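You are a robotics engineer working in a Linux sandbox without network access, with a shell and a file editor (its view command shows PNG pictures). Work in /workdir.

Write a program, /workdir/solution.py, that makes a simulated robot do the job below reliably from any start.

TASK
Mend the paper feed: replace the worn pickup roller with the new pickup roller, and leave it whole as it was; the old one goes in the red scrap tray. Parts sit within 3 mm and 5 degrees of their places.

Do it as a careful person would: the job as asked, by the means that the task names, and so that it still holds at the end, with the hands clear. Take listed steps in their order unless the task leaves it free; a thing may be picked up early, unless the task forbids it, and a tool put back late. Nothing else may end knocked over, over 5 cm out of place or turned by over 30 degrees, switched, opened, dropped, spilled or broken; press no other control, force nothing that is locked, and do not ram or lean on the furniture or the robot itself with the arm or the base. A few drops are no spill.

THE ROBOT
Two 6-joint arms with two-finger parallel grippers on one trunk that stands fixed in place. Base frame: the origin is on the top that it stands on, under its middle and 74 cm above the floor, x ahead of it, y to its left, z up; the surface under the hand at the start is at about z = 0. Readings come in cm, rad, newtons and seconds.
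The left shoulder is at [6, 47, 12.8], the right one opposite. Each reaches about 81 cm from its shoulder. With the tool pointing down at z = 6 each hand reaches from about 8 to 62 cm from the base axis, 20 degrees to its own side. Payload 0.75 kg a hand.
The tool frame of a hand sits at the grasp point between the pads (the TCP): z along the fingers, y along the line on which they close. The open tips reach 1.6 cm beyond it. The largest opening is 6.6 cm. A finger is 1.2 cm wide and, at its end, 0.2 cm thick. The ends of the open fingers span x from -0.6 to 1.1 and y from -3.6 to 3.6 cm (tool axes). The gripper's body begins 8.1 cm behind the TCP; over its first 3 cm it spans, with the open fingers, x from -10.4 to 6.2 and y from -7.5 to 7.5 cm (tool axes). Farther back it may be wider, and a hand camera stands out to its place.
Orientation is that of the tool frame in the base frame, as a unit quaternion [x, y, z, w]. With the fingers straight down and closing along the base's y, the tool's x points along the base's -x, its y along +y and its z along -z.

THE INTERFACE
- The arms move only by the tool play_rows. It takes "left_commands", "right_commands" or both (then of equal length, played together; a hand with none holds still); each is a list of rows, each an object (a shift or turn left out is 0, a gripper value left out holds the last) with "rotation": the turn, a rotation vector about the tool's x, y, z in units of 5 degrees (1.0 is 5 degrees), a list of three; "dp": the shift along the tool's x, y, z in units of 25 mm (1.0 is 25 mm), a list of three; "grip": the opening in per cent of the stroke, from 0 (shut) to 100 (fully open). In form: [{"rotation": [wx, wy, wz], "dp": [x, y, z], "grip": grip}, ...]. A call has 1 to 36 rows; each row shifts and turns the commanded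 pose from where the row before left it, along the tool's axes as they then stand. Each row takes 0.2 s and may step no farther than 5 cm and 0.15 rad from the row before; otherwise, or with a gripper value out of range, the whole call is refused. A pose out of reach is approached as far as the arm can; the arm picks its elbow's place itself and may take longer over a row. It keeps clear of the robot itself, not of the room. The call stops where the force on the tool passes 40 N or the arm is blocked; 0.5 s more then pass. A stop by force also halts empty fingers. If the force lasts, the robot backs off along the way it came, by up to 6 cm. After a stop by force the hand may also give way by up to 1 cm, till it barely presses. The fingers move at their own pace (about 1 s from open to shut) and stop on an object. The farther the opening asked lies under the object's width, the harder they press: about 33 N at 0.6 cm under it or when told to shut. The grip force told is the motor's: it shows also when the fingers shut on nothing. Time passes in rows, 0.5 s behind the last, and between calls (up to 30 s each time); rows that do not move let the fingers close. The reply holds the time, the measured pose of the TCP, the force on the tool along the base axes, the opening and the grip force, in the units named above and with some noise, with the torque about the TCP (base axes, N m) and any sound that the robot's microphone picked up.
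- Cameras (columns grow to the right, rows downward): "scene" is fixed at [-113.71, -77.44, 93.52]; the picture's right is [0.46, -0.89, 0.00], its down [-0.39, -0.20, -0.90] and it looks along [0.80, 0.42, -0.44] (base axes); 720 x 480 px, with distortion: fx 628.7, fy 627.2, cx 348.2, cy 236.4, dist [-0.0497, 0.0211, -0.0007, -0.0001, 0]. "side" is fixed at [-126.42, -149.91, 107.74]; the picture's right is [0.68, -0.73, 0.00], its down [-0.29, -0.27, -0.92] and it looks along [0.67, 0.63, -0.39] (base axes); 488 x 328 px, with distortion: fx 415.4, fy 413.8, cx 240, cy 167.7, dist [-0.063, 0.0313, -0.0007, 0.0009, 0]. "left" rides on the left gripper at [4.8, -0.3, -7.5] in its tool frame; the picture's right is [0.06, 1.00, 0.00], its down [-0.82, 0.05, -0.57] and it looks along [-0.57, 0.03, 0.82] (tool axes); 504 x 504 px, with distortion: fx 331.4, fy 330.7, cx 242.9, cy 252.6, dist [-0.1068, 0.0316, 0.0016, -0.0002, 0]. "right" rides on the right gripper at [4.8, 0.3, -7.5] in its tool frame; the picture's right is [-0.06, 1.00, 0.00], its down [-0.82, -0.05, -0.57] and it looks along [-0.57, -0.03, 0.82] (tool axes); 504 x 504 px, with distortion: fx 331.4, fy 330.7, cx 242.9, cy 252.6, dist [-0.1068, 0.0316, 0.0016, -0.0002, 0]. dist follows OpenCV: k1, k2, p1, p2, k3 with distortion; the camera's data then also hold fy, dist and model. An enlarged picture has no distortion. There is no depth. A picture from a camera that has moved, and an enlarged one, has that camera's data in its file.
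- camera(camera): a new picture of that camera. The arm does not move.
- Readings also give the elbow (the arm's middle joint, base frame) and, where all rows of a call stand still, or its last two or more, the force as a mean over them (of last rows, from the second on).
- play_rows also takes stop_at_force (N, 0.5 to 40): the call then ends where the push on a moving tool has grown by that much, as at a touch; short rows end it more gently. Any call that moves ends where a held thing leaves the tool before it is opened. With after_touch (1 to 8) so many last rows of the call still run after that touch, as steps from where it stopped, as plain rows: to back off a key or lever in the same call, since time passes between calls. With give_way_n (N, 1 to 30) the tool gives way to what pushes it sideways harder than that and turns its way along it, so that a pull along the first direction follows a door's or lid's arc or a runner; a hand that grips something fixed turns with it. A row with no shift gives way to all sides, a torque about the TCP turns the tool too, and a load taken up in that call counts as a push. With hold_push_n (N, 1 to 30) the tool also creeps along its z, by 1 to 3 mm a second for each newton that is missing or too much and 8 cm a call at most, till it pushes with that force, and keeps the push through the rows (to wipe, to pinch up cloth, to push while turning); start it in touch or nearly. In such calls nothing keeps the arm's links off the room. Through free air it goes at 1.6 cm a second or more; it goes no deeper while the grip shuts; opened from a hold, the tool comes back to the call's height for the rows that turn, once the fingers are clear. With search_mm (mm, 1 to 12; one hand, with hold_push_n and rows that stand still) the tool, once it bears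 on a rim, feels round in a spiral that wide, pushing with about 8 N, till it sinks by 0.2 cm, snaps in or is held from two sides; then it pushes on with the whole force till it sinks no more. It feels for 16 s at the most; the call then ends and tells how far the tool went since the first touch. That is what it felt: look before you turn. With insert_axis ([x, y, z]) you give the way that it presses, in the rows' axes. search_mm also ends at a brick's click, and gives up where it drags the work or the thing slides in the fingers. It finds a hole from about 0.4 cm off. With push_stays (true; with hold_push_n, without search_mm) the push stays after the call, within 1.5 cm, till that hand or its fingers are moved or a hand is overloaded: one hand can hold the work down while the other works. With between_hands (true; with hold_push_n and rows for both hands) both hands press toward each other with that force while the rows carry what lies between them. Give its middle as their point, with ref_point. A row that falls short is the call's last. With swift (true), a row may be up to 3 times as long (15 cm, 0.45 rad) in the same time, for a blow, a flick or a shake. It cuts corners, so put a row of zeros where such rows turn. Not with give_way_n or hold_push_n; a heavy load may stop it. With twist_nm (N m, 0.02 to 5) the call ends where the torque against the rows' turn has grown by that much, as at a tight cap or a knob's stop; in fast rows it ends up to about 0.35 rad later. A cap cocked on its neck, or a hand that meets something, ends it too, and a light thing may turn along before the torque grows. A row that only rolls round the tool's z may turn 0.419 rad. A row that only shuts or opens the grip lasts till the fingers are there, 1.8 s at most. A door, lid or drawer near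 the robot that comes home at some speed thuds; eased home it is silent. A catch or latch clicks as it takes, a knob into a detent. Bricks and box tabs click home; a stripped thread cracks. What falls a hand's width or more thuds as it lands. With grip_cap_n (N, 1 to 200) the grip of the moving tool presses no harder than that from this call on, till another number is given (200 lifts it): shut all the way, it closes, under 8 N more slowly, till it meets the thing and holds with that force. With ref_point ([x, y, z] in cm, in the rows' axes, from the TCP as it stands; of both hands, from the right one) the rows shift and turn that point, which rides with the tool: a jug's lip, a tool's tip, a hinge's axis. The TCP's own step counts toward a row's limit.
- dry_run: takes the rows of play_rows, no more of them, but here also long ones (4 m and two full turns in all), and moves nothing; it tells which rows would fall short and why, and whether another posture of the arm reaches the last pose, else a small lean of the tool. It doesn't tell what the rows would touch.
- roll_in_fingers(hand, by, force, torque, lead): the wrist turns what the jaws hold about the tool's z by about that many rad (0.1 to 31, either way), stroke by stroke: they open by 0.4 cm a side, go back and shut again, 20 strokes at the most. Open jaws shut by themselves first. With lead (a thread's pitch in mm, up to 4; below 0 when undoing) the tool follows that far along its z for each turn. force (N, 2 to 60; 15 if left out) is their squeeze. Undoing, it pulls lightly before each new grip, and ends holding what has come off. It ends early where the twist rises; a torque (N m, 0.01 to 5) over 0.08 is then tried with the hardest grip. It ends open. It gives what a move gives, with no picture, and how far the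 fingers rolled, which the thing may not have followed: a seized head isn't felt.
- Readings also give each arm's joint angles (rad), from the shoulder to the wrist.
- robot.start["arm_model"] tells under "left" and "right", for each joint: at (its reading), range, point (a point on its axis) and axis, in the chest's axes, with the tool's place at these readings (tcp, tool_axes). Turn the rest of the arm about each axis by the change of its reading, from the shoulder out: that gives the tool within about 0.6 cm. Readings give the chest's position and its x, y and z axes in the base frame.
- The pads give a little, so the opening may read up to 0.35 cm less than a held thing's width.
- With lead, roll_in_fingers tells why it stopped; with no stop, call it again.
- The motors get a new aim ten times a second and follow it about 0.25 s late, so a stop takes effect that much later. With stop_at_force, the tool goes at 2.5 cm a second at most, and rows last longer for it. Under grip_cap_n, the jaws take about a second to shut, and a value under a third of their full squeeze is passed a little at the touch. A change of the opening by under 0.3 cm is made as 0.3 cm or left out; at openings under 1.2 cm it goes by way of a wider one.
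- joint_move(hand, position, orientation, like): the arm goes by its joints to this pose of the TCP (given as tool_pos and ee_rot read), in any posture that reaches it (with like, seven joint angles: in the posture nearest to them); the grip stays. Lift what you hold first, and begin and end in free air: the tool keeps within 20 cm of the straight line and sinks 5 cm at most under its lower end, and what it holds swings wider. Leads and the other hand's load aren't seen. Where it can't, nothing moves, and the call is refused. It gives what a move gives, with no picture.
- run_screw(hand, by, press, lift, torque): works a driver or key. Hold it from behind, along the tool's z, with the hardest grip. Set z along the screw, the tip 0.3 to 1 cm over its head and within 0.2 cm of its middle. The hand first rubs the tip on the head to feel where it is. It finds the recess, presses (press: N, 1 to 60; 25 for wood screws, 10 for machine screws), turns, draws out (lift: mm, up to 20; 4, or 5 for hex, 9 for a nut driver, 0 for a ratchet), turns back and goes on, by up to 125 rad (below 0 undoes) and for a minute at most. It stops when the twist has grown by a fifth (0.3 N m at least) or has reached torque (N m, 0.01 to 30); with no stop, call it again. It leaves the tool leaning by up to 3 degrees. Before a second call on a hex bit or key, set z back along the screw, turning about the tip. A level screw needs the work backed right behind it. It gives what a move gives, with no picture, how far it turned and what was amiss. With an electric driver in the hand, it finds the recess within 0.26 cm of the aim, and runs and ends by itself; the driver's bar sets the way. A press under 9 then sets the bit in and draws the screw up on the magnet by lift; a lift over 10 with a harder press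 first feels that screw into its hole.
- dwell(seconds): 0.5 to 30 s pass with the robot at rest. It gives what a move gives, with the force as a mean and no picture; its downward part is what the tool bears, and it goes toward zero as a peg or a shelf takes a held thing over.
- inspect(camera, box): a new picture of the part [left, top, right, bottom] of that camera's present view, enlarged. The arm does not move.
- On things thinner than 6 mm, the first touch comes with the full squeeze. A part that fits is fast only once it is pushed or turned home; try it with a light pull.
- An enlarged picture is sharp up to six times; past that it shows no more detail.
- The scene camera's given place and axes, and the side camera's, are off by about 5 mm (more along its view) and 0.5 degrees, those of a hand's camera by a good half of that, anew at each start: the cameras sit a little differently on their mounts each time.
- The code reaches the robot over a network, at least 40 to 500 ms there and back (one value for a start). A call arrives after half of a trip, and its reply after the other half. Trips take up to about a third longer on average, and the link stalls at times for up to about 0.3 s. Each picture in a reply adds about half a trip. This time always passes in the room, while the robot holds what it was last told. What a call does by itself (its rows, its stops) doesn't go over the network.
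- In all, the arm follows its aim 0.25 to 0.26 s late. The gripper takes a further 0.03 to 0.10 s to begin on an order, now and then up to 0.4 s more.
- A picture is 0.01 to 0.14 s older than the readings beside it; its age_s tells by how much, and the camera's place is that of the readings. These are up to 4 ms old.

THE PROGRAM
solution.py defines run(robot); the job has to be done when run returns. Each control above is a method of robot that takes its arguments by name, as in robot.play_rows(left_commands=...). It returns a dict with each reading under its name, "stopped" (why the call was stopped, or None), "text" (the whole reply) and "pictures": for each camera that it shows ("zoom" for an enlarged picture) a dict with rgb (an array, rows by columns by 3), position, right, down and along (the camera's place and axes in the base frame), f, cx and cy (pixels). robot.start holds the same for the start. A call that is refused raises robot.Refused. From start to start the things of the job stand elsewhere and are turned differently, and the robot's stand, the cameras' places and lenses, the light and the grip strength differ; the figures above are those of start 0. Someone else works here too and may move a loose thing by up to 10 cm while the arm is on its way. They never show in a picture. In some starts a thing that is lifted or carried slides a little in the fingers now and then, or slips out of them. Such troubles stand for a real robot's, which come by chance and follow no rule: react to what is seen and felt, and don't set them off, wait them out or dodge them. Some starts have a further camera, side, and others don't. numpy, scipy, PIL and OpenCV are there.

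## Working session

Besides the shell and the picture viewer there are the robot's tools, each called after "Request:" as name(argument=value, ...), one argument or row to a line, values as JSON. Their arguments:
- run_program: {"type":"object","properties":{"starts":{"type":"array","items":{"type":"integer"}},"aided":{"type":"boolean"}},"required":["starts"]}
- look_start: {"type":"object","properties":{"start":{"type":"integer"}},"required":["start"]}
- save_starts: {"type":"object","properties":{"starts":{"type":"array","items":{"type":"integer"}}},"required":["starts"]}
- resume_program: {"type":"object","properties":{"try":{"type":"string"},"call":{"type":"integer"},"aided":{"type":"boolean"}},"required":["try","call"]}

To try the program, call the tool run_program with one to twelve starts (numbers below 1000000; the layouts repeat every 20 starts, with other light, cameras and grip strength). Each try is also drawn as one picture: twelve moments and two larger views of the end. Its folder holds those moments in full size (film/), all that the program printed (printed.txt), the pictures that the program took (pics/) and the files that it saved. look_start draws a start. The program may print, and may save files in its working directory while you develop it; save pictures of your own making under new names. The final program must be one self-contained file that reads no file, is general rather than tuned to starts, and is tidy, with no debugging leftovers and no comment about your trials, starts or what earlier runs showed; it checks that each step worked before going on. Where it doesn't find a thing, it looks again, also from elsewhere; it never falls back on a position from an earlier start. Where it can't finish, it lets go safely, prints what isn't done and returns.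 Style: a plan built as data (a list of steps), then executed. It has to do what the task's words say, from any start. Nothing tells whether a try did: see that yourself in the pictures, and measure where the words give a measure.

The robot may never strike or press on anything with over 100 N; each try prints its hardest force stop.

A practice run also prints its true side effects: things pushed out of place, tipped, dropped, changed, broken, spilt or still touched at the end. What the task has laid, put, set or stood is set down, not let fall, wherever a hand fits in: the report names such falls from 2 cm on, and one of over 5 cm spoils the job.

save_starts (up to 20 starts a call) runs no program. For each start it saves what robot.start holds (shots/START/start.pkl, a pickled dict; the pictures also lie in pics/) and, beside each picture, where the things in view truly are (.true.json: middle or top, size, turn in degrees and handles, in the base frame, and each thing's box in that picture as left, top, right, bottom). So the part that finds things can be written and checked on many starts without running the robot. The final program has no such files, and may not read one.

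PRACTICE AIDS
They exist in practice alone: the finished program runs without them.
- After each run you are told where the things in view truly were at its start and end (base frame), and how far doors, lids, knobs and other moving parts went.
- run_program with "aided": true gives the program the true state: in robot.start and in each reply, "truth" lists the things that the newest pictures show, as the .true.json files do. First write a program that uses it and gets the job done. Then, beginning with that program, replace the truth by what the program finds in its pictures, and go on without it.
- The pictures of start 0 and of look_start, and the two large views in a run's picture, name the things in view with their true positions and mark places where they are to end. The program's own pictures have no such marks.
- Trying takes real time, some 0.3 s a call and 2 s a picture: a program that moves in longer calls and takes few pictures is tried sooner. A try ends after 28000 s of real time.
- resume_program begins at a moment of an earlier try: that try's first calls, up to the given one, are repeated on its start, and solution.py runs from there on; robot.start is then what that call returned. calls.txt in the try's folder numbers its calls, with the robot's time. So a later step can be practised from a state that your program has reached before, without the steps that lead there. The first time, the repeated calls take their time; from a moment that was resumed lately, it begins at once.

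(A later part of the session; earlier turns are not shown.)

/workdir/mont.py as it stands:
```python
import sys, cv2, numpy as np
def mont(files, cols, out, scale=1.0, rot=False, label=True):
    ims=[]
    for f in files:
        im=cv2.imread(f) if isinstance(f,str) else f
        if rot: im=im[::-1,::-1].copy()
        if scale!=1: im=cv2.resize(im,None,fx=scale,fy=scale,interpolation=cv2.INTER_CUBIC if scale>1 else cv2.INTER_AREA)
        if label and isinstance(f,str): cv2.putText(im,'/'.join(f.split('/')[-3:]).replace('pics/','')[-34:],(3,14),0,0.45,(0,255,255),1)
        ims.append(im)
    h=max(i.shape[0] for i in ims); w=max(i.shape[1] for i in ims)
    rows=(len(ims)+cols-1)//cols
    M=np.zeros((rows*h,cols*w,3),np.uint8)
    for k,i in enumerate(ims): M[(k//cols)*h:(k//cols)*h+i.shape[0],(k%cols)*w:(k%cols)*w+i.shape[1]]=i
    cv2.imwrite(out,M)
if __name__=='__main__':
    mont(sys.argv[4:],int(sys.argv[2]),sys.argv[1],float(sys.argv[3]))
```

```bash
cd /workdir && cat core.py && cat ex4.py
```

```text
DOWN=np.diag([-1.,1.,-1.])
def upright(yaw,lean=0.): return turn([0,0,np.radians(yaw)])@turn([0,np.radians(lean),0])@DOWN
TIP=1.66
def finger_wires(w):
    out=[]
    for sg in (-1,1):
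        a,b,c,d,e=[(x,sg*(w/2+y),z) for x,y,z in ((1.463,1.565,-1.5),(0.83,0.18,1.694),(0.83,0,1.694),(-0.144,-0.014,1.662),(-1.511,0.371,-2))]
        out+=[wire(a,b,(1,0,0.5),-LIGHT,25),wire(b,c,(1,0,1),-LIGHT,2),wire(c,d,(0,-sg,0),-LIGHT,10),wire(d,e,(0,-sg,0),-LIGHT,25)]
    return out
FRAME=[box((-3.8,4.4),(-8.8,7.6),(0,0.15),-BLUE),
       box((-3.15,3.95),(-7.05,5.95),(0.15,2.3)),
       box((-3.18,3.99),(-7.07,5.97),(2.2,2.4),-BLUE),
       box((-1.4,4.0),(-7.21,-5.19),(2.2,5.68),-LIGHT,0.245),
       box((-1.3,3.9),(-5.3,-4.9),(2.4,5.4)),
       drum((0,-3.16),1.496,(2.74,5.78),-LIGHT,0.08),
       drum((0,-3.16),1.073,(5.78,5.95),GREEN),
       drum((0,-3.16),0.835,(5.95,7.58),GREEN,0.38),
       drum((0,3.2),1.3,(6.1,6.85)),
       drum((0,3.2),0.35,(2.4,6.1)),
       drum((0,3.2),0.292,(6.85,6.99),LIGHT),
       box((1.96,3.84),(3.25,5.16),(2.4,3.97),BLUE,0.146),
       box((1.93,3.87),(2.8,3.15),(2.4,3.92)),
       box((1.93,3.87),(5.26,5.6),(2.4,3.92))]
STACK=[drum((0,0),1.5,(2.7,6.1)),drum((0,0),1.95,(6.1,6.95)),drum((0,0),0.8,(6.9,9.2))]

class Sight:
    """EKF over the unit's place and, per hand, joint offsets, base shift, camera mount and a local drift."""
    def __init__(s):
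        hand=np.r_[0.025,0.008,0.008,0.06,0.03,0.05,0.3,0.3,0.15,[0.35]*3,[0.004]*3,[0.03]*3,[0.002]*3]
        s.x=np.zeros(45); s.P=np.diag(np.r_[3,3,0.3,hand,hand]**2)
    def unit(s,x=None):
        x=s.x if x is None else x
        return pose(turn([0,0,x[2]]),[x[0],x[1],0])
    def update(s,predict,T,H,pivot,floor):
        C=pose(p=pivot)
        def miss(x):
            D=inv(predict(x)@C)@T@C
            return np.r_[D[:3,3],rotvec(D)]
        R=np.linalg.inv(H)+np.diag(np.square(floor)); x=s.x.copy()
        for _ in range(2):
            e=miss(x); J=np.stack([(e-miss(x+1e-5*d))/1e-5 for d in np.eye(len(x))],1)
            S=J@s.P@J.T+R; K=s.P@J.T@np.linalg.inv(S); nu=e+J@(x-s.x); x=s.x+K@nu
        s.x=x; s.P=s.P-K@S@K.T
        return nu@np.linalg.solve(S,nu),nu

class Hand:
    def __init__(s,robot,sight,name):
        s.robot,s.sight,s.name=robot,sight,name; s.side=1 if name=='left' else -1
        st=robot.start; s.k=3 if name=='left' else 24
        s.chain=Chain(st['arm_model'][name],pose(np.array(st['chest axes']).T,st['chest position']))
        s.read=None; s.note(st); s.cmd=s.read.copy()
        s.mount0=inv(s.read)@View(st['pictures'][name]).T
    def note(s,rep):
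        n=s.name; old=s.read
        s.read=pose(Rot.from_quat(rep[n+'_ee_rot']).as_matrix(),rep[n+'_tool_pos'])
        s.q=np.array(rep[n+'_joint angles'])[list(JOINTS)]; s.force=np.array(rep[n+'_force']); s.width=rep[n+'_grip_width']; s.rep=rep
        if old is not None:
            D=inv(old)@s.read; far=np.linalg.norm(D[:3,3])+10*np.linalg.norm(rotvec(D)); i=np.arange(s.k+15,s.k+21); keep=np.exp(-far/25)
            s.sight.x[i]*=keep; s.sight.P[i,:]*=keep; s.sight.P[:,i]*=keep; s.sight.P[i,i]+=(1-keep**2)*np.r_[[0.04]*3,[0.003]*3]**2
    def true(s,read=None,q=None,x=None):
        x=(s.sight.x if x is None else x)[s.k:s.k+21]; read=s.read if read is None else read; q=s.q if q is None else q
        return pose(p=x[6:9])@s.chain.forward(q+x[:6])@inv(s.chain.forward(q))@read@nudge(x[15:21])
    def mount(s,x=None):
        x=(s.sight.x if x is None else x)[s.k:s.k+21]
        return nudge(x[9:15])@s.mount0
    def aim(s,goal):
        """the reading at which the tool truly stands at the goal"""
        want=goal@inv(s.true())@s.read; q=s.q
        for _ in range(2):
            q=s.chain.solve(want,q)
            if q is None: break
            want=goal@inv(s.true(want,q))@want
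        return want
    def rows(s,cmd,step):
        rv=rotvec(inv(s.cmd)@cmd); d=cmd[:3,3]-s.cmd[:3,3]
        n=max(1,int(np.ceil(max(np.linalg.norm(d)/step,np.linalg.norm(rv)/0.12))))
        out=[{'dp':((s.cmd[:3,:3]@turn(rv*i/n)).T@d/n/2.5).tolist(),'rotation':(np.degrees(rv)/n/5).tolist()} for i in range(n)]
        s.cmd=cmd.copy()
        return out
    def play(s,rows,**kw):
        for i in range(0,len(rows),36):
            rep=s.robot.play_rows(**{s.name+'_commands':rows[i:i+36]},**kw); s.note(rep)
            if rep['stopped']: break
        if rep['stopped'] or np.linalg.norm(s.cmd[:3,3]-s.read[:3,3])>2.5: s.cmd=s.read.copy()
        return rep
    def go(s,goal,step=2.,**kw): return s.play(s.rows(s.aim(goal),step),**kw)
    def shift(s,d,rv=(0,0,0),step=2.,**kw):
        return s.play(s.rows(pose(turn(rv)@s.cmd[:3,:3],s.cmd[:3,3]+d),step),**kw)
    def miss(s,goal):
        T=s.true()
        return goal[:3,3]-T[:3,3],rotvec(goal[:3,:3]@T[:3,:3].T)
    def settle(s,goal,tol=0.06,ztol=0.15,tries=10):
        for _ in range(tries):
            d,rv=s.miss(goal)
            if np.linalg.norm(d[:2])<tol and abs(d[2])<ztol and np.linalg.norm(rv)<0.012: return True
            d[2]=0 if abs(d[2])<ztol/2 else d[2]*(0.7 if d[2]<0 else 1.2)
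            s.shift(d*[0.8,0.8,1],rv*0.7,step=1.)
            s.log('  settle',goal)
        return False
    def grip(s,width,**kw):
        return s.play([{'grip':float(np.clip(width/6.6*100,0,100))}],**kw)
    def log(s,tag,goal=None):
        T=s.true(); U=s.sight.unit()
        print(tag,s.rep['time'],'at',apply(inv(U),T[:3,3]).round(2),'' if goal is None else ('miss',s.miss(goal)[0].round(2).tolist(),np.degrees(s.miss(goal)[1]).round(1).tolist()),'lag',(s.read[:3,3]-s.cmd[:3,3]).round(2),'F',s.force,'w',s.width,s.rep[s.name+'_grip_force'],s.rep['stopped'] or '',s.rep.get('sound',''))
    def look(s,box=None):
        rep=s.robot.camera(camera=s.name) if box is None else s.robot.inspect(camera=s.name,box=[int(round(v)) for v in box])
        pic=next(iter(rep['pictures'].values())); v=View(pic); v.hand=s; v.q=s.q; v.width=s.width; v.read=v.T@inv(s.mount0)
        v.eye=lambda x=None:s.true(v.read,v.q,x)@s.mount(x)
        LOG.append(dict(pic=pic,w=s.width,mount=s.mount(),eye=v.eye(),U=s.sight.unit(),truth=rep.get('truth'),hand=s.name)); v.rec=LOG[-1]
        return v
    def finger_mask(s,v,grow=5):
        mask=np.zeros((v.h,v.w),np.uint8); T=inv(s.mount())
        for sg in (-1,1):
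            edge=np.array([(2.2,9,-3),(2.0,3.5,-2.2),(1.463,1.565,-1.5),(1.15,0.87,0.1),(0.83,0.18,1.694),(0.83,0,1.694),(-0.144,0,1.662),(-0.83,0.18,-0.17),(-1.511,0.371,-2),(-2.3,0.55,-4),(-3.4,0.7,-7),(-4,9,-7)])
            P=edge*[1,sg,1]+[0,sg*v.width/2,0]
            cv2.fillPoly(mask,[np.round(np.clip(v.pixels(apply(T,P)),-5000,5000)).astype(np.int32)],1)
        return cv2.dilate(mask,np.ones((2*grow+1,2*grow+1),np.uint8))
    def see_fingers(s,v):
        T,share,H=track(v,finger_wires(v.width),inv(s.mount()),[.5,.5,.5,.004,.004,.004],[25,20,14,9,5,3,2.5],pivot=np.array([0,0,1.5]))
        H=H-np.diag([0,0,0,1,1,1])*0.99/0.004**2
        print('fingers',share,s.sight.update(lambda x:inv(s.mount(x)),T,H,[0,0,1.5],[0.01,0.01,0.02,0.01,0.01,0.01])[0],s.sight.x[s.k+9:s.k+15].round(3))
    def see_unit(s,v,solids,reaches=(10,6,4,3,2.5),T=None,others=()):
        pivot=np.array([0,0,6.])
        pred=lambda x:inv(v.eye(x))@s.sight.unit(x)
        T,share,H=track(v,solids,pred(s.sight.x) if T is None else T,[1,1,1,.1,.1,.1],reaches,s.finger_mask(v),others=others,pivot=pivot)
        chi,nu=s.sight.update(pred,T,H,pivot,[0.01,0.01,0.02,0.0015,0.0015,0.001])
        v.rec.update(eye=v.eye(),U=s.sight.unit(),TU=T)
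        print('unit',round(share,2),'chi',round(chi,1),nu[:3].round(2),np.degrees(nu[3:]).round(2))
        return share
LOG=[]
def truth(rep,name):
    for t in rep['truth']:
        if t['name']==name: return t
def lock(h,v):
    T=inv(v.eye())@h.sight.unit()
    r,g,b=np.moveaxis(cv2.GaussianBlur(v.rgb.astype(float),(0,0),1),2,0)
    n,lab,st,cen=cv2.connectedComponentsWithStats((((g-b)>0.2*r)&((r-g)>0.22*r)&(r>80)).astype(np.uint8))
    u=v.pixels(apply(T,[0,0,8.8]))[0]
    c=min([cen[k] for k in range(1,n) if st[k,4]>100],key=lambda c:np.linalg.norm(c-u))
    T=pose(turn(np.cross(unit(apply(T,[0,0,8.8])),unit(v.rays(c)[0]))))@T
    h.see_unit(v,FRAME+STACK,(20,14,10,6,4,3,2.5),T)
import pickle
def run(robot):
  try:
    np.set_printoptions(suppress=True,linewidth=200)
    S=Sight(); H={n:Hand(robot,S,n) for n in ('left','right')}
    c=np.array(truth(robot.start,'feed gear')['centre']); S.x[:2]=c[:2]
    h=H['right']; o=H['left']; R=upright(90)
    o.go(pose(upright(0),[25,35,26]))
    at=lambda x,y,z:pose(R,apply(S.unit(),[x,y,z]))
    h.go(at(0,-2,19)); v=h.look(); h.see_fingers(v); lock(h,v)
    h.go(at(0,-2,14)); h.see_unit(h.look(),FRAME+STACK)
    Z=[140,70,350,280]
    for name,tips,wide,spot in (('orange shaft clip',7.9,3.0,(-10,-3)),('feed gear',5.9,5.2,(-10,-10)),('worn pickup roller',3.8,4.4,(-3,-14))):
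        print('=====',name)
        h.grip(wide)
        h.go(at(0,0.25,12.5)); h.settle(at(0,0.25,12.5),0.1,0.5); h.see_unit(h.look(),FRAME+STACK); h.look(Z)
        g=at(0,0.25,tips+TIP); h.settle(at(0,0.25,tips+TIP+1),0.08,0.4); h.settle(g); h.look(Z)
        h.grip(0); h.log('gripped'); h.shift([0,0,0]); h.log('gripped'); h.see_unit(h.look(),FRAME+STACK); v=h.look(Z); print(truth(dict(truth=v.rec['truth']),name))
        for i in range(16):
            h.shift([0,0,0.5]); h.log('pull')
            if h.true()[2,3]-g[2,3]>9.6-tips+1.2: break
        h.go(at(0,0.25,14.5)); h.see_unit(h.look(),FRAME+STACK); v=h.look(Z); print(truth(dict(truth=v.rec['truth']),name))
        h.go(at(*spot,14.5)); h.go(at(*spot,5.5)); h.settle(at(*spot,5.),0.2,0.5); h.look(Z)
        for i in range(12):
            h.shift([0,0,-0.4]); h.log('lower')
            if h.read[2,3]-h.cmd[2,3]>1.0: break
        v=h.look(Z); print(truth(dict(truth=v.rec['truth']),name))
        h.grip(wide); h.shift([0,0,4]); v=h.look([140,20,350,230]); print(truth(dict(truth=v.rec['truth']),name))
        h.go(at(*spot,14.5))
    h.grip(6.6)
    h.go(at(0,-1,13));h.see_unit(h.look(),FRAME+STACK); h.look([140,20,350,230])
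    h.go(pose(upright(0,-25),apply(S.unit(),[-2,0,12])));h.see_unit(h.look(),FRAME+STACK); h.look([140,50,350,260])
    print(S.x.round(3))
  finally:
    pickle.dump(LOG,open('log.pkl','wb'))
```

```bash
cd /workdir && ls runs runs/006_start0 runs/006_start0/pics | head -120; cat runs/006_start0/printed.txt | head -150
```

```text
runs:
002_start13
003_start14
004_start14
004_start6
005_start2
006_start0

runs/006_start0:
calls.txt
film
film.png
log.pkl
pics
printed.txt
solution.py

runs/006_start0/pics:
000_left.json
000_left.png
000_right.json
000_right.png
000_scene.json
000_scene.png
000_side.json
000_side.png
004_right.json
004_right.png
006_right.json
006_right.png
019_right.json
019_right.png
020_zoom.json
020_zoom.png
028_zoom.json
028_zoom.png
031_right.json
031_right.png
032_zoom.json
032_zoom.png
045_right.json
045_right.png
046_zoom.json
046_zoom.png
051_zoom.json
051_zoom.png
065_zoom.json
065_zoom.png
068_zoom.json
068_zoom.png
074_right.json
074_right.png
075_zoom.json
075_zoom.png
091_zoom.json
091_zoom.png
095_right.json
095_right.png
096_zoom.json
096_zoom.png
112_right.json
112_right.png
113_zoom.json
113_zoom.png
118_zoom.json
118_zoom.png
132_zoom.json
132_zoom.png
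135_zoom.json
135_zoom.png
145_right.json
145_right.png
146_zoom.json
146_zoom.png
153_zoom.json
153_zoom.png
156_right.json
156_right.png
157_zoom.json
157_zoom.png
177_right.json
177_right.png
178_zoom.json
178_zoom.png
184_zoom.json
184_zoom.png
193_zoom.json
193_zoom.png
196_zoom.json
196_zoom.png
201_right.json
201_right.png
202_zoom.json
202_zoom.png
204_right.json
204_right.png
205_zoom.json
205_zoom.png
fingers 1.0 1.256220584454966 [ 0.312  0.068 -0.185  0.    -0.    -0.   ]
unit 0.95 chi 1.2 [-0.77 -0.09  0.16] [0.64 2.51 3.07]
unit 0.96 chi 1.2 [-0.02  0.03  0.01] [-0.02 -0.22 -0.01]
===== orange shaft clip
  settle 12.5 at [ 0.06  0.33 12.48] ('miss', [-0.06, -0.09, 0.02], [-0.0, 0.2, -0.0]) lag [ 0.17 -0.33 -0.02] F [-3.6 -5.4  0. ] w 3.0 0.1  
  settle 13.4 at [ 0.06  0.41 12.5 ] ('miss', [-0.06, -0.17, -0.0], [-0.0, 0.2, -0.0]) lag [ 0.21 -0.18 -0.  ] F [0.5 0.5 1.5] w 3.0 0.0  
  settle 14.2 at [ 0.06  0.39 12.44] ('miss', [-0.06, -0.15, 0.06], [-0.0, 0.2, -0.0]) lag [ 0.26 -0.07 -0.06] F [2.1 2.4 2.1] w 3.0 0.1  
  settle 15.1 at [-0.08  0.45 12.38] ('miss', [0.09, -0.2, 0.12], [-0.3, -0.2, 0.1]) lag [ 0.16  0.1  -0.11] F [3.4 4.4 1.1] w 3.0 0.1  
  settle 15.9 at [-0.15  0.32 12.27] ('miss', [0.15, -0.07, 0.23], [-0.0, -0.3, 0.1]) lag [ 0.02  0.13 -0.22] F [3.4 5.  0.4] w 3.0 0.0  
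  settle 16.9 at [-0.09  0.19 12.16] ('miss', [0.08, 0.07, 0.34], [0.2, -0.4, -0.0]) lag [-0.03  0.05 -0.33] F [2.4 3.8 0.8] w 3.0 0.1  
  settle 17.8 at [-0.05  0.03 12.17] ('miss', [0.04, 0.22, 0.33], [0.6, -0.2, -0.2]) lag [-0.06 -0.16 -0.73] F [-1.  -1.  -3.1] w 3.0 0.0  
  settle 18.6 at [ 0.    0.17 12.52] ('miss', [-0.01, 0.07, -0.02], [0.5, -0.1, -0.1]) lag [-0.04 -0.19 -0.78] F [ 0.3 -1.3 -3.8] w 3.0 0.0  
unit 0.98 chi 1.9 [ 0.09  0.01 -0.02] [ 0.26 -0.08 -0.05]
  settle 20.1 at [ 0.08  0.55 12.04] ('miss', [-0.08, -0.3, -1.48], [-0.8, 0.5, 0.8]) lag [0.06 0.12 0.1 ] F [-0.2  1.1  0.9] w 3.0 0.1  
  settle 21.2 at [ 0.09  0.33 11.3 ] ('miss', [-0.09, -0.08, -0.74], [-0.9, 0.6, 0.3]) lag [0.15 0.14 0.39] F [0.7 0.7 2.4] w 3.0 0.0  
  settle 22.0 at [ 0.02  0.22 10.7 ] ('miss', [-0.02, 0.03, -0.14], [0.0, 0.0, -0.1]) lag [0.15 0.09 0.32] F [-0.7 -1.1  1.4] w 3.0 0.0  
  settle 22.9 at [ 0.01  0.19 10.11] ('miss', [-0.01, 0.06, -0.55], [0.1, -0.1, -0.2]) lag [0.16 0.04 0.53] F [0.4 0.3 2.9] w 3.0 0.0  
  settle 23.7 at [0.06 0.27 9.62] ('miss', [-0.06, -0.03, -0.06], [0.3, -0.1, -0.2]) lag [0.22 0.07 0.43] F [0.2 0.7 3.1] w 3.0 0.1  
  settle 24.5 at [-0.01  0.2   9.45] ('miss', [0.01, 0.05, 0.11], [0.3, -0.1, -0.1]) lag [0.19 0.01 0.26] F [1.  1.5 2.5] w 3.0 0.0  
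gripped 26.0 at [-0.04  0.22  9.32]  lag [0.16 0.03 0.13] F [0.6 1.4 4.9] w 1.48 33.1  
gripped 26.8 at [-0.04  0.22  9.32]  lag [0.16 0.03 0.13] F [1.6 1.7 3.7] w 1.48 33.1  
unit 0.99 chi 1.6 [-0.01  0.02 -0.03] [ 0.17 -0.11  0.  ]
{'name': 'orange shaft clip', 'centre': [29.0, -9.4, 8.5], 'size': [1.6, 1.6, 1.4], 'yaw': -91.0, 'tilt': 0, 'foot_top_z': [7.8, 9.2]}
pull 28.1 at [-0.04  0.2   9.34]  lag [ 0.16  0.03 -0.37] F [ 2.   2.5 -4.5] w 1.48 32.7  
pull 29.0 at [-0.05  0.22  9.64]  lag [ 0.15  0.04 -0.57] F [ 1.5  2.5 -5.1] w 1.48 32.9  
pull 29.8 at [-0.05  0.23  9.92]  lag [ 0.14  0.05 -0.79] F [ 1.1  3.6 -4.5] w 1.48 32.6  
pull 30.6 at [-0.17  0.05 10.21]  lag [ 0.02 -0.12 -0.99] F [-0.1  0.3 -3.6] w 1.48 32.9  
pull 31.4 at [-0.14  0.02 10.54]  lag [ 0.04 -0.15 -1.16] F [ 0.4 -0.1 -4.1] w 1.48 33.1  
pull 32.3 at [-0.15  0.05 11.09]  lag [ 0.03 -0.12 -1.11] F [-0.4  0.2 -4.1] w 1.48 33.3  
pull 33.1 at [-0.13  0.14 11.57]  lag [ 0.04 -0.04 -1.13] F [ 0.5  1.2 -4.1] w 1.48 33.0  
pull 33.9 at [-0.17  0.06 12.04]  lag [ 0.01 -0.12 -1.16] F [ 1.   0.8 -2.9] w 1.48 32.5  
pull 34.8 at [-0.14  0.07 12.58]  lag [ 0.03 -0.11 -1.12] F [-0.6  0.3 -5.2] w 1.48 33.5  
unit 0.93 chi 1.8 [ 0.02 -0.01  0.07] [ 0.62 -0.05  0.  ]
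{'name': 'orange shaft clip', 'centre': [29.1, -9.4, 12.5], 'size': [1.6, 1.6, 1.4], 'yaw': -91.0, 'tilt': 0, 'foot_top_z': [11.8, 13.2]}
  settle 40.5 at [-9.98 -2.85  5.3 ] ('miss', [-0.02, -0.15, -0.3], [-0.1, 0.3, 0.0]) lag [0.1  0.27 0.49] F [0.5 0.8 2.2] w 1.48 32.2  
lower 41.6 at [-9.86 -2.83  4.76]  lag [0.23 0.29 0.35] F [-0.2  1.2  2.5] w 1.48 33.4  
lower 42.4 at [-9.88 -2.89  4.52]  lag [0.21 0.23 0.51] F [0.3 1.2 2.4] w 1.48 32.4  
lower 43.2 at [-9.87 -2.97  4.09]  lag [0.23 0.15 0.48] F [0.  0.5 1.3] w 1.48 32.9  
lower 44.0 at [-9.86 -2.9   3.63]  lag [0.24 0.22 0.42] F [0.5 0.4 2.4] w 1.48 33.0  
lower 44.9 at [-9.87 -2.96  3.22]  lag [0.24 0.16 0.41] F [-0.4  1.7  2.8] w 1.48 32.8  
lower 45.8 at [-9.89 -2.99  2.8 ]  lag [0.23 0.13 0.39] F [-0.8  0.4  1.1] w 1.48 32.6  
lower 46.6 at [-9.85 -2.91  2.3 ]  lag [0.27 0.21 0.29] F [0.4 1.4 2.7] w 1.48 33.2  
lower 47.4 at [-9.87 -2.94  1.93]  lag [0.26 0.18 0.32] F [-0.3  1.   2.7] w 1.48 33.1  
lower 48.3 at [-9.83 -2.89  1.57]  lag [0.3  0.23 0.36] F [0.2 1.5 7.8] w 1.48 32.9  
lower 49.1 at [-9.82 -2.89  1.56]  lag [0.31 0.23 0.75] F [-1.6 -3.8 17.9] w 1.48 33.1  
lower 49.9 at [-9.83 -2.9   1.57]  lag [0.31 0.22 1.15] F [-2.3 -5.3 24.5] w 1.48 33.0  
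{'name': 'orange shaft clip', 'centre': [19.3, -12.7, 0.7], 'size': [1.6, 1.6, 1.4], 'yaw': -91.0, 'tilt': 1, 'foot_top_z': [0.0, 1.4]}
{'name': 'orange shaft clip', 'centre': [19.4, -12.6, 0.7], 'size': [1.6, 1.6, 1.4], 'yaw': -92.0, 'tilt': 0, 'foot_top_z': [0.0, 1.4]}
===== feed gear
  settle 58.2 at [ 0.1   0.26 12.55] ('miss', [-0.1, -0.01, -0.05], [0.2, 0.2, -0.0]) lag [ 0.14 -0.41  0.04] F [-3.1 -6.  -2.6] w 5.17 0.1  
unit 0.97 chi 0.1 [0.01 0.   0.02] [ 0.01  0.03 -0.  ]
  settle 60.0 at [ 0.25  0.77 10.27] ('miss', [-0.25, -0.52, -1.71], [-0.0, 0.4, -0.1]) lag [0.38 0.1  0.55] F [1.2 1.6 2.8] w 5.17 0.1  
  settle 61.1 at [-0.2   0.48  8.96] ('miss', [0.2, -0.23, -0.4], [-0.3, -0.3, -0.2]) lag [0.14 0.24 0.45] F [0.5 2.  2.4] w 5.17 0.0  
  settle 61.9 at [-0.    0.32  8.77] ('miss', [0.0, -0.07, -0.21], [-0.2, -0.3, -0.1]) lag [0.18 0.26 0.54] F [0.3 2.  2.8] w 5.17 0.0  
  settle 62.7 at [0.09 0.16 7.82] ('miss', [-0.09, 0.09, -0.26], [-0.2, 0.2, -0.2]) lag [0.27 0.16 0.43] F [0.3 1.1 2.7] w 5.17 0.1  
  settle 63.6 at [0.03 0.16 7.58] ('miss', [-0.03, 0.09, -0.02], [0.1, 0.2, 0.4]) lag [0.29 0.09 0.37] F [0.1 0.1 2.6] w 5.17 0.1  
  settle 64.4 at [0.02 0.16 7.57] ('miss', [-0.02, 0.09, -0.01], [0.1, 0.2, 0.1]) lag [0.31 0.02 0.36] F [-1.2 -0.6  0. ] w 5.17 0.0  
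  settle 65.2 at [0.01 0.16 7.55] ('miss', [-0.02, 0.08, 0.01], [0.1, 0.2, 0.1]) lag [ 0.32 -0.05  0.34] F [-0.2 -2.7  0.7] w 5.17 0.1  
  settle 66.1 at [-0.06  0.16  7.31] ('miss', [0.06, 0.09, 0.25], [0.3, 0.0, 0.0]) lag [ 0.26 -0.12  0.1 ] F [-2.2 -4.3  1.7] w 5.17 0.1  
  settle 66.9 at [-0.16  0.26  7.39] ('miss', [0.16, -0.01, 0.17], [0.2, -0.4, 0.1]) lag [ 0.12 -0.08 -0.12] F [-3.  -5.3 -1.3] w 5.17 0.1  
  settle 67.8 at [-0.12  0.33  7.55] ('miss', [0.12, -0.08, 0.01], [0.2, -0.4, -0.2]) lag [ 0.03 -0.01 -0.16] F [-3.7 -4.5 -0.9] w 5.17 0.0  
  settle 68.6 at [-0.03  0.34  7.57] ('miss', [0.03, -0.09, -0.01], [0.1, -0.2, -0.3]) lag [ 0.03  0.07 -0.15] F [0.4 1.1 0.2] w 5.17 0.1  
  settle 69.4 at [0.05 0.35 7.54] ('miss', [-0.05, -0.1, 0.02], [0.1, 0.0, -0.2]) lag [ 0.08  0.15 -0.17] F [1.2 2.1 0.7] w 5.17 0.0  
  settle 70.3 at [0.15 0.16 7.39] ('miss', [-0.15, 0.09, 0.17], [0.0, -0.2, 0.2]) lag [ 0.23  0.05 -0.32] F [4.1 4.6 0.3] w 5.17 0.2  
gripped 71.7 at [-0.05  0.25  7.32]  lag [ 0.03  0.14 -0.39] F [2.3 4.8 0.2] w 3.79 33.0  
gripped 72.5 at [-0.05  0.24  7.33]  lag [ 0.03  0.13 -0.38] F [2.1 5.  0.9] w 3.79 32.4  
unit 0.99 chi 2.8 [-0.04 -0.01 -0.06] [-0.03 -0.06  0.01]
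{'name': 'feed gear', 'centre': [29.0, -9.4, 6.9], 'size': [3.9, 3.9, 1.6], 'yaw': -92.0, 'tilt': 0, 'foot_top_z': [6.1, 7.7]}
pull 73.9 at [-0.01  0.21  7.38]  lag [ 0.03  0.09 -0.88] F [ 1.7  3.4 -3.4] w 3.79 33.3  
pull 74.8 at [-0.02  0.21  7.49]  lag [ 0.02  0.09 -1.26] F [ 2.7  4.4 -5.9] w 3.79 33.5  
pull 75.6 at [-0.02  0.21  7.88]  lag [ 0.02  0.09 -1.37] F [ 2.3  5.9 -5.9] w 3.79 33.2  
pull 76.5 at [-0.    0.21  8.44]  lag [ 0.03  0.09 -1.31] F [ 3.3  6.  -5.9] w 3.79 33.2  
pull 77.3 at [-0.02  0.21  9.02]  lag [ 0.01  0.09 -1.23] F [ 1.9  4.7 -5.9] w 3.79 33.1  
pull 78.1 at [-0.04  0.19  9.52]  lag [-0.01  0.07 -1.23] F [ 2.1  5.3 -5.8] w 3.79 33.5  
pull 79.0 at [-0.16 -0.01 10.13]  lag [-0.14 -0.13 -1.12] F [ 0.6 -0.1 -4.4] w 3.79 32.9  
pull 79.8 at [-0.16 -0.01 10.49]  lag [-0.14 -0.13 -1.26] F [ 0.9  0.6 -4.4] w 3.79 33.0  
pull 80.7 at [-0.11  0.07 11.07]  lag [-0.09 -0.05 -1.18] F [ 0.2  0.7 -3.6] w 3.79 33.2  
pull 81.5 at [-0.12  0.02 11.54]  lag [-0.11 -0.1  -1.21] F [ 0.6  0.8 -3.8] w 3.79 33.1  
pull 82.3 at [-0.05  0.05 12.15]  lag [-0.04 -0.07 -1.09] F [ 1.1  0.7 -3.6] w 3.79 33.5  
pull 83.2 at [-0.04  0.07 12.54]  lag [-0.03 -0.05 -1.2 ] F [ 0.   0.6 -3.8] w 3.79 33.1  
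unit 0.79 chi 4.2 [0.03 0.02 0.1 ] [ 0.53  0.01 -0.  ]
{'name': 'feed gear', 'centre': [29.1, -9.4, 13.0], 'size': [3.9, 3.9, 1.6], 'yaw': -92.0, 'tilt': 1, 'foot_top_z': [12.2, 13.8]}
  settle 89.2 at [-9.92 -9.89  5.19] ('miss', [-0.08, -0.11, -0.19], [-0.3, 0.2, -0.0]) lag [0.38 0.28 0.33] F [0.7 0.9 2.8] w 3.79 33.2  
lower 90.3 at [-10.04  -9.92   4.78]  lag [0.27 0.24 0.31] F [1.2 1.  3.5] w 3.79 33.3  
lower 91.1 at [-10.09  -9.97   4.51]  lag [0.23 0.19 0.45] F [0.6 1.2 2.6] w 3.79 32.9  
lower 92.0 at [-10.04  -9.9    4.1 ]  lag [0.28 0.26 0.43] F [0.5 0.6 3.2] w 3.79 32.8  
lower 92.8 at [-10.06  -9.94   3.71]  lag [0.27 0.22 0.44] F [0.6 1.8 2.4] w 3.79 33.0  
lower 93.6 at [-10.02  -9.94   3.26]  lag [0.32 0.22 0.39] F [ 0.7 -0.1  2.9] w 3.79 33.0  
lower 94.5 at [-10.06  -9.99   2.75]  lag [0.28 0.16 0.28] F [0.6 1.1 2.9] w 3.79 33.1  
lower 95.3 at [-10.04  -9.95   2.33]  lag [0.31 0.2  0.26] F [0.3 0.9 3.1] w 3.79 33.0  
lower 96.1 at [-10.04  -9.94   2.02]  lag [0.32 0.21 0.35] F [0.4 0.8 3.1] w 3.79 33.2  
lower 97.0 at [-9.96 -9.92  1.62]  lag [0.4  0.23 0.35] F [0.2 0.5 2.2] w 3.79 33.0  
lower 97.8 at [-9.96 -9.95  1.55]  lag [0.4  0.2  0.68] F [ 0.  -1.6 17.8] w 3.79 32.9  
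lower 98.7 at [-9.97 -9.95  1.55]  lag [0.4  0.2  1.08] F [-2.6 -8.8 32. ] w 3.79 32.8  
{'name': 'feed gear', 'centre': [19.2, -19.7, 1.2], 'size': [3.9, 3.9, 1.6], 'yaw': -91.0, 'tilt': 1, 'foot_top_z': [0.3, 2.0]}
{'name': 'feed gear', 'centre': [19.2, -19.7, 0.8], 'size': [3.9, 3.9, 1.6], 'yaw': -92.0, 'tilt': 0, 'foot_top_z': [0.0, 1.6]}
===== worn pickup roller
  settle 108.5 at [ 0.13  0.23 12.39] ('miss', [-0.13, 0.02, 0.11], [0.1, 0.1, -0.1]) lag [ 0.    0.04 -0.11] F [-0.2  1.6  1.1] w 4.39 0.1  
  settle 109.4 at [ 0.13  0.24 12.39] ('miss', [-0.13, 0.01, 0.11], [0.1, 0.1, -0.1]) lag [ 0.11  0.03 -0.11] F [0.9 0.9 1.3] w 4.39 0.0  
  settle 110.2 at [ 0.13  0.23 12.39] ('miss', [-0.13, 0.02, 0.11], [0.1, 0.1, -0.1]) lag [ 0.21  0.02 -0.11] F [0.4 1.1 0.5] w 4.39 0.0  
  settle 111.0 at [ 0.03  0.31 12.38] ('miss', [-0.03, -0.06, 0.12], [-0.1, -0.3, -0.1]) lag [ 0.22  0.08 -0.12] F [-1.7 -2.3 -1.1] w 4.39 0.1  
unit 0.98 chi 0.3 [0.02 0.   0.02] [ 0.02  0.02 -0.05]
  settle 113.3 at [0.03 0.31 8.85] ('miss', [-0.03, -0.06, -2.39], [-0.7, -0.0, -0.3]) lag [0.27 0.13 0.49] F [0.9 1.  2.4] w 4.39 0.0  
  settle 114.3 at [0.06 0.23 7.22] ('miss', [-0.06, 0.02, -0.76], [-0.3, 0.0, 0.2]) lag [0.33 0.09 0.53] F [ 0.5 -0.1  2.3] w 4.39 0.0  
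  settle 115.2 at [-0.03  0.22  6.68] ('miss', [0.03, 0.03, -0.22], [-0.3, 0.2, 0.1]) lag [0.29 0.06 0.52] F [0.4 0.2 2.2] w 4.39 0.1  
  settle 116.0 at [-0.03  0.24  5.85] ('miss', [0.03, 0.01, -0.39], [0.4, -0.3, -0.1]) lag [0.27 0.06 0.55] F [-0.3  1.   2. ] w 4.39 0.0  
  settle 116.9 at [-0.    0.3   5.56] ('miss', [0.0, -0.05, -0.1], [-0.1, -0.1, -0.1]) lag [0.28 0.12 0.53] F [2.5 1.8 2.7] w 4.39 0.0  
gripped 118.3 at [-0.04  0.31  5.51]  lag [0.24 0.12 0.48] F [ 0.1 -2.2  2.1] w 2.88 33.2  
gripped 119.2 at [-0.04  0.31  5.51]  lag [0.24 0.12 0.48] F [-0.9 -1.   3.6] w 2.88 33.1  
unit 0.99 chi 1.5 [-0.03  0.03 -0.03] [-0.01 -0.08  0.11]
{'name': 'worn pickup roller', 'centre': [29.0, -9.4, 4.4], 'size': [3.0, 3.0, 3.4], 'yaw': -92.0, 'tilt': 0, 'foot_top_z': [2.7, 6.1]}
pull 120.5 at [-0.04  0.25  5.54]  lag [ 0.22  0.09 -0.01] F [-0.1  0.  -2.4] w 2.88 33.5  
pull 121.4 at [-0.02  0.22  5.62]  lag [ 0.24  0.06 -0.43] F [ 1.4  1.9 -6.2] w 2.88 33.1  
pull 122.2 at [-0.02  0.26  5.83]  lag [ 0.24  0.1  -0.72] F [ 3.2  6.5 -5.5] w 2.88 33.1  
pull 123.1 at [-0.02  0.24  6.07]  lag [ 0.23  0.08 -0.98] F [ 2.7  6.3 -9.2] w 2.88 32.9  
pull 123.9 at [-0.01  0.26  6.25]  lag [ 0.24  0.1  -1.3 ] F [  6.2   8.7 -10.8] w 2.88 33.2  
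pull 124.8 at [-0.04  0.27  6.86]  lag [ 0.21  0.11 -1.19] F [ 4.   6.7 -9.7] w 2.88 32.8  
pull 125.6 at [-0.03  0.27  7.33]  lag [ 0.21  0.12 -1.22] F [ 3.7  6.2 -8.7] w 2.88 33.0  
pull 126.4 at [-0.02  0.26  7.8 ]  lag [ 0.22  0.11 -1.25] F [  4.7   7.9 -10.4] w 2.88 33.0  
pull 127.3 at [-0.03  0.27  8.31]  lag [ 0.21  0.12 -1.24] F [  4.3   7.1 -10.2] w 2.88 33.3  
pull 128.1 at [-0.01  0.27  8.7 ]  lag [ 0.22  0.12 -1.35] F [ 4.3  7.6 -9.1] w 2.88 33.1  
pull 128.9 at [-0.04  0.27  9.2 ]  lag [ 0.19  0.11 -1.34] F [ 4.8  7.6 -8.9] w 2.88 32.7  
pull 129.8 at [-0.02  0.26  9.84]  lag [ 0.2   0.11 -1.2 ] F [ 5.   7.9 -9.2] w 2.88 32.9  
pull 130.6 at [-0.02  0.27 10.17]  lag [ 0.2   0.11 -1.37] F [  4.9   8.1 -10.3] w 2.88 33.1  
pull 131.5 at [-0.03  0.26 10.73]  lag [ 0.19  0.11 -1.31] F [  3.6   8.2 -10. ] w 2.88 33.0  
pull 132.3 at [-0.09  0.14 11.5 ]  lag [ 0.13 -0.01 -1.04] F [ 0.7  1.6 -3.2] w 2.88 32.9  
pull 133.2 at [-0.18  0.02 12.05]  lag [ 0.03 -0.13 -0.99] F [-0.4  0.1 -3.4] w 2.88 33.1  
unit 0.84 chi 4.0 [ 0.01 -0.01  0.08] [ 0.82 -0.05 -0.01]
{'name': 'worn pickup roller', 'centre': [29.1, -9.5, 12.6], 'size': [3.0, 3.0, 3.4], 'yaw': -92.0, 'tilt': 1, 'foot_top_z': [10.9, 14.3]}
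  settle 139.3 at [ -2.85 -13.99   5.5 ] ('miss', [-0.15, -0.01, -0.5], [-0.2, 0.4, 0.0]) lag [0.39 0.14 0.84] F [0.7 1.1 3.1] w 2.88 33.8  
  settle 140.2 at [ -3.02 -13.98   5.02] ('miss', [0.02, -0.02, -0.02], [0.1, 0.1, 0.0]) lag [0.34 0.16 0.7 ] F [0.6 0.6 3.1] w 2.88 33.4  
lower 141.2 at [ -3.04 -14.     4.58]  lag [0.33 0.13 0.66] F [0.4 1.1 2.5] w 2.88 33.0  
lower 142.0 at [ -3.03 -13.97   4.18]  lag [0.34 0.16 0.66] F [0.4 0.9 2.2] w 2.88 33.1  
lower 142.9 at [ -3.03 -13.96   3.75]  lag [0.35 0.17 0.63] F [0.3 0.6 2.9] w 2.88 33.5  
lower 143.7 at [ -3.11 -14.04   3.31]  lag [0.27 0.08 0.59] F [0.4 1.2 2.7] w 2.88 32.8  
lower 144.6 at [ -3.08 -14.03   2.89]  lag [0.31 0.09 0.57] F [0.8 0.4 2.3] w 2.88 33.2  
lower 145.4 at [ -3.05 -14.     2.76]  lag [0.34 0.12 0.84] F [-3.2 -2.5 17.3] w 2.88 32.9  
lower 146.2 at [ -3.04 -13.97   2.74]  lag [0.35 0.15 1.22] F [-5.6 -7.2 32.5] w 2.88 33.4  
{'name': 'worn pickup roller', 'centre': [26.2, -23.7, 1.7], 'size': [3.0, 3.0, 3.4], 'yaw': -92.0, 'tilt': 0, 'foot_top_z': [0.0, 3.4]}
{'name': 'worn pickup roller', 'centre': [26.2, -23.7, 1.7], 'size': [3.0, 3.0, 3.4], 'yaw': -92.0, 'tilt': 0, 'foot_top_z': [0.0, 3.4]}
unit 0.92 chi 0.4 [-0.02  0.01 -0.02] [0.01 0.07 0.02]
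unit 0.93 chi 6.6 [-0.04 -0.16 -0.1 ] [-0.24  0.12 -0.3 ]
[29.549 -9.714  0.006  0.     0.     0.     0.     0.     0.     0.     0.     0.     0.     0.     0.     0.     0.     0.     0.     0.     0.     0.     0.     0.     0.005  0.002  0.001 -0.043
 -0.016  0.056 -0.005  0.003 -0.038  0.312  0.069 -0.178 -0.003 -0.    -0.    -0.024  0.037 -0.013 -0.001  0.    -0.001]
```

View /workdir/runs/006_start0/film.png

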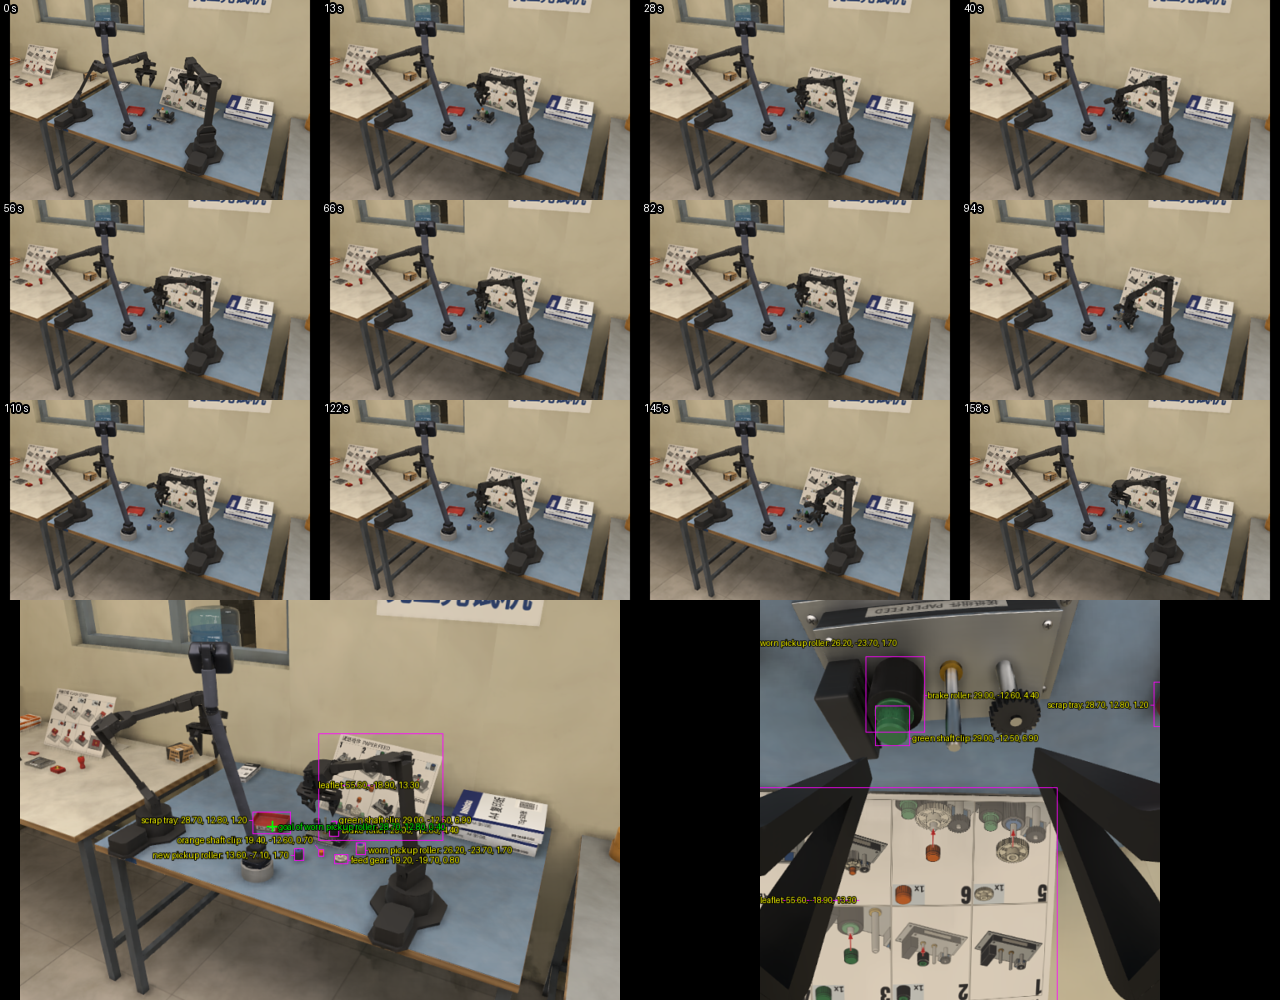

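```bash
cd /workdir && P=runs/006_start0/pics; python3 mont.py v/a.png 4 0.75 $P/020_zoom.png $P/045_right.png $P/046_zoom.png $P/068_zoom.png $P/075_zoom.png $P/112_right.png $P/113_zoom.png $P/135_zoom.png $P/177_right.png $P/178_zoom.png $P/196_zoom.png $P/202_zoom.png; cat ba.py; cat t9.py
```

```text
import pickle,sys,time
from vis import *
def ba(items,PAR,solids_of,free,prior,sched=(5,4,3,3,2.5,2.5),pivot=np.array([0,0,7.]),sigma=(3,3,3,.3,.3,.3)):
    p=dict(PAR); C=pose(p=pivot)
    for reach in sched:
        A=np.zeros((len(free),len(free))); b=np.zeros(len(free)); st=[]; shs=[]
        for it in items:
            v=it['v']; sol=solids_of(p,it)
            it['T'],sh,_=track(v,sol,it['T'],it.get('sigma',sigma),[reach],pivot=pivot,mask=it.get('mask'),others=it.get('others',()),step=it.get('step',0.2)); T=it['T']; shs.append(sh)
            P,uv,n,cue,who,idx=samples(v,sol,T,it.get('mask'),it.get('step',0.2),it.get('others',()))
            if len(P)<8: continue
            off,q=find_edges(v,uv,n,cue,reach,1.0); eye=inv(T)[:3,3]
            Jp=np.zeros((len(P),len(free)))
            for j,k in enumerate(free):
                p2=dict(p); p2[k]+=1e-3; s2=solids_of(p2,it)
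                for w in np.unique(who):
                    if repr(s2[w])==repr(sol[w]): continue
                    m=who==w; P2=outline(s2[w],eye,it.get('step',0.2),sol[w])[0][idx[m]]
                    Jp[m,j]=np.sum((v.pixels(apply(T,P2))-uv[m])*n[m],1)/1e-3
            J=np.stack([np.sum((v.pixels(apply(T@C@nudge(1e-4*e),P-pivot))-uv)*n,1)/1e-4 for e in np.eye(6)],1)
            w=q/(1+(off/(reach*0.4))**2)**2
            Hc=J.T@(J*w[:,None])+np.diag(1/np.array(it.get('sigma',sigma))**2); B=Jp.T@(J*w[:,None]); K=B@np.linalg.inv(Hc)
            A+=Jp.T@(Jp*w[:,None])-K@B.T; b+=Jp.T@(w*off)-K@(J.T@(w*off))
        for j,k in enumerate(free):
            A[j,j]+=30
            if k in prior: A[j,j]+=prior[k][1]; b[j]+=prior[k][1]*(prior[k][0]-p[k])
        d=np.linalg.solve(A,b)
        for k,x in zip(free,d): p[k]+=x
        print(reach,np.mean(shs).round(3),np.abs(d).max().round(3),flush=True)
    return p
import pickle
exec(open('vis.py').read()); exec(open('core.py').read())
from ba import ba
from mont import mont
np.set_printoptions(suppress=True,linewidth=200)
p,items=pickle.load(open('fit1.pkl','rb'))
items=[it for it in items if it['l']['tag']!='full'][::2]
for it in items: it['v']=View(it['l']['pic']); it['T']=it['T']@pose(p=[0,0,-0.13]); it['st']=3
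L=pickle.load(open('runs/006_start0/log.pkl','rb'))
class Fake:
    def __init__(s,M): s.M=M
    def mount(s): return s.M
for i,j,st in ((3,2,3),(13,12,2),(16,15,2),(23,22,1),(33,32,0),(35,34,0),(32,32,0),(34,34,0),(22,22,1),(12,12,2)):
    v=View(L[i]['pic']); v.width=L[i]['w']
    items.append(dict(v=v,T=L[j]['TU']@pose(p=[0,0,-0.13]),st=st,mask=Hand.finger_mask(Fake(L[i]['mount']),v,3)))
for k in ('fz','tz','bz','rz0','rz1','hz','pz','oz'): p[k]+=0.13
p.update(gz=7.6,gf=0.15,gr=0.8,cf=0.15,cr=0.795,cz0=7.8,kr=0.68,kz=2.7,ir=1.68,iz=6.88,br=1.025,wz=6.1,cy=0.)
def solids(p,it):
    S=[box((p['fx0'],p['fx1']),(p['fy0'],p['fy1']),(0,p['fz']),-BLUE),
       box((p['tx0']+.03,p['tx1']-.03),(p['ty0']+.03,p['ty1']-.03),(0.3,p['tz']-0.1)),
       box((p['tx0'],p['tx1']),(p['ty0'],p['ty1']),(p['tz']-0.2,p['tz']),-BLUE),
       box((p['bx0'],p['bx1']),(p['by0'],p['by1']),(2.3,p['bz']),-LIGHT,p['bf']),
       box((-1.3,3.9),(-5.3,-4.9),(2.5,5.5)),
       drum((p['gcx'],p['gy']),p['rr'],(p['rz0'],p['rz1']),-LIGHT,0.1),
       drum((p['gcx'],p['gy']),p['hr'],(5.9,p['hz']),GREEN),
       drum((p['gcx'],p['gy']),p['gr'],(6.1,p['gz']),GREEN,p['gf']),
       drum((p['pcx'],p['py']),1.32,(6.2,6.95)),
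       drum((p['pcx'],p['py']),0.35,(2.4,6.2)),
       drum((p['pcx'],p['py']),p['pr'],(6.95,p['pz']),LIGHT),
       box((p['ox0'],p['ox1']),(p['oy0'],p['oy1']),(2.5,p['oz']),BLUE,p['of']),
       box((1.93,3.87),(2.8,3.15),(2.5,4.05)),box((1.93,3.87),(5.26,5.6),(2.5,4.05)),
       drum((0,0),0.35,(2.7,8.55)),drum((0,0),p['kr'],(2.6,p['kz']),ORANGE)]
    if it['st']>0: S+=[drum((0,0),1.48,(2.85,5.95)),drum((0,0),p['br'],(5.95,p['wz']),BLUE,0.03)]
    if it['st']>1: S+=[drum((0,0),2.0,(6.1,6.8)),drum((0,0),0.8,(6.8,7.7)),drum((0,0),p['ir'],(6.8,p['iz']),-LIGHT,rim=True)]
    if it['st']>2: S+=[drum((0,p['cy']),p['cr'],(p['cz0'],p['cz']),ORANGE,p['cf'])]
    return S
free=[k for k in p if k not in ('gf','cf','cy','cz')]
p=ba(items,p,solids,free,dict(gz=(7.6,1e4),gy=(-3.15,3e3),fz=(0.3,1e3),wz=(6.1,1e3),cz0=(7.8,1e3)),sched=(8,6,6,5,4,3,3,2.5,2.5,2.5))
print({k:round(float(v),3) for k,v in p.items()})
mont([draw(items[i]['v'],solids(p,items[i]),items[i]['T'],items[i].get('mask')) for i in (3,10,-9,-7,-6,-5)],3,'v/a.png')
for it in items: del it['v']
pickle.dump((p,items),open('fit2.pkl','wb'))
```

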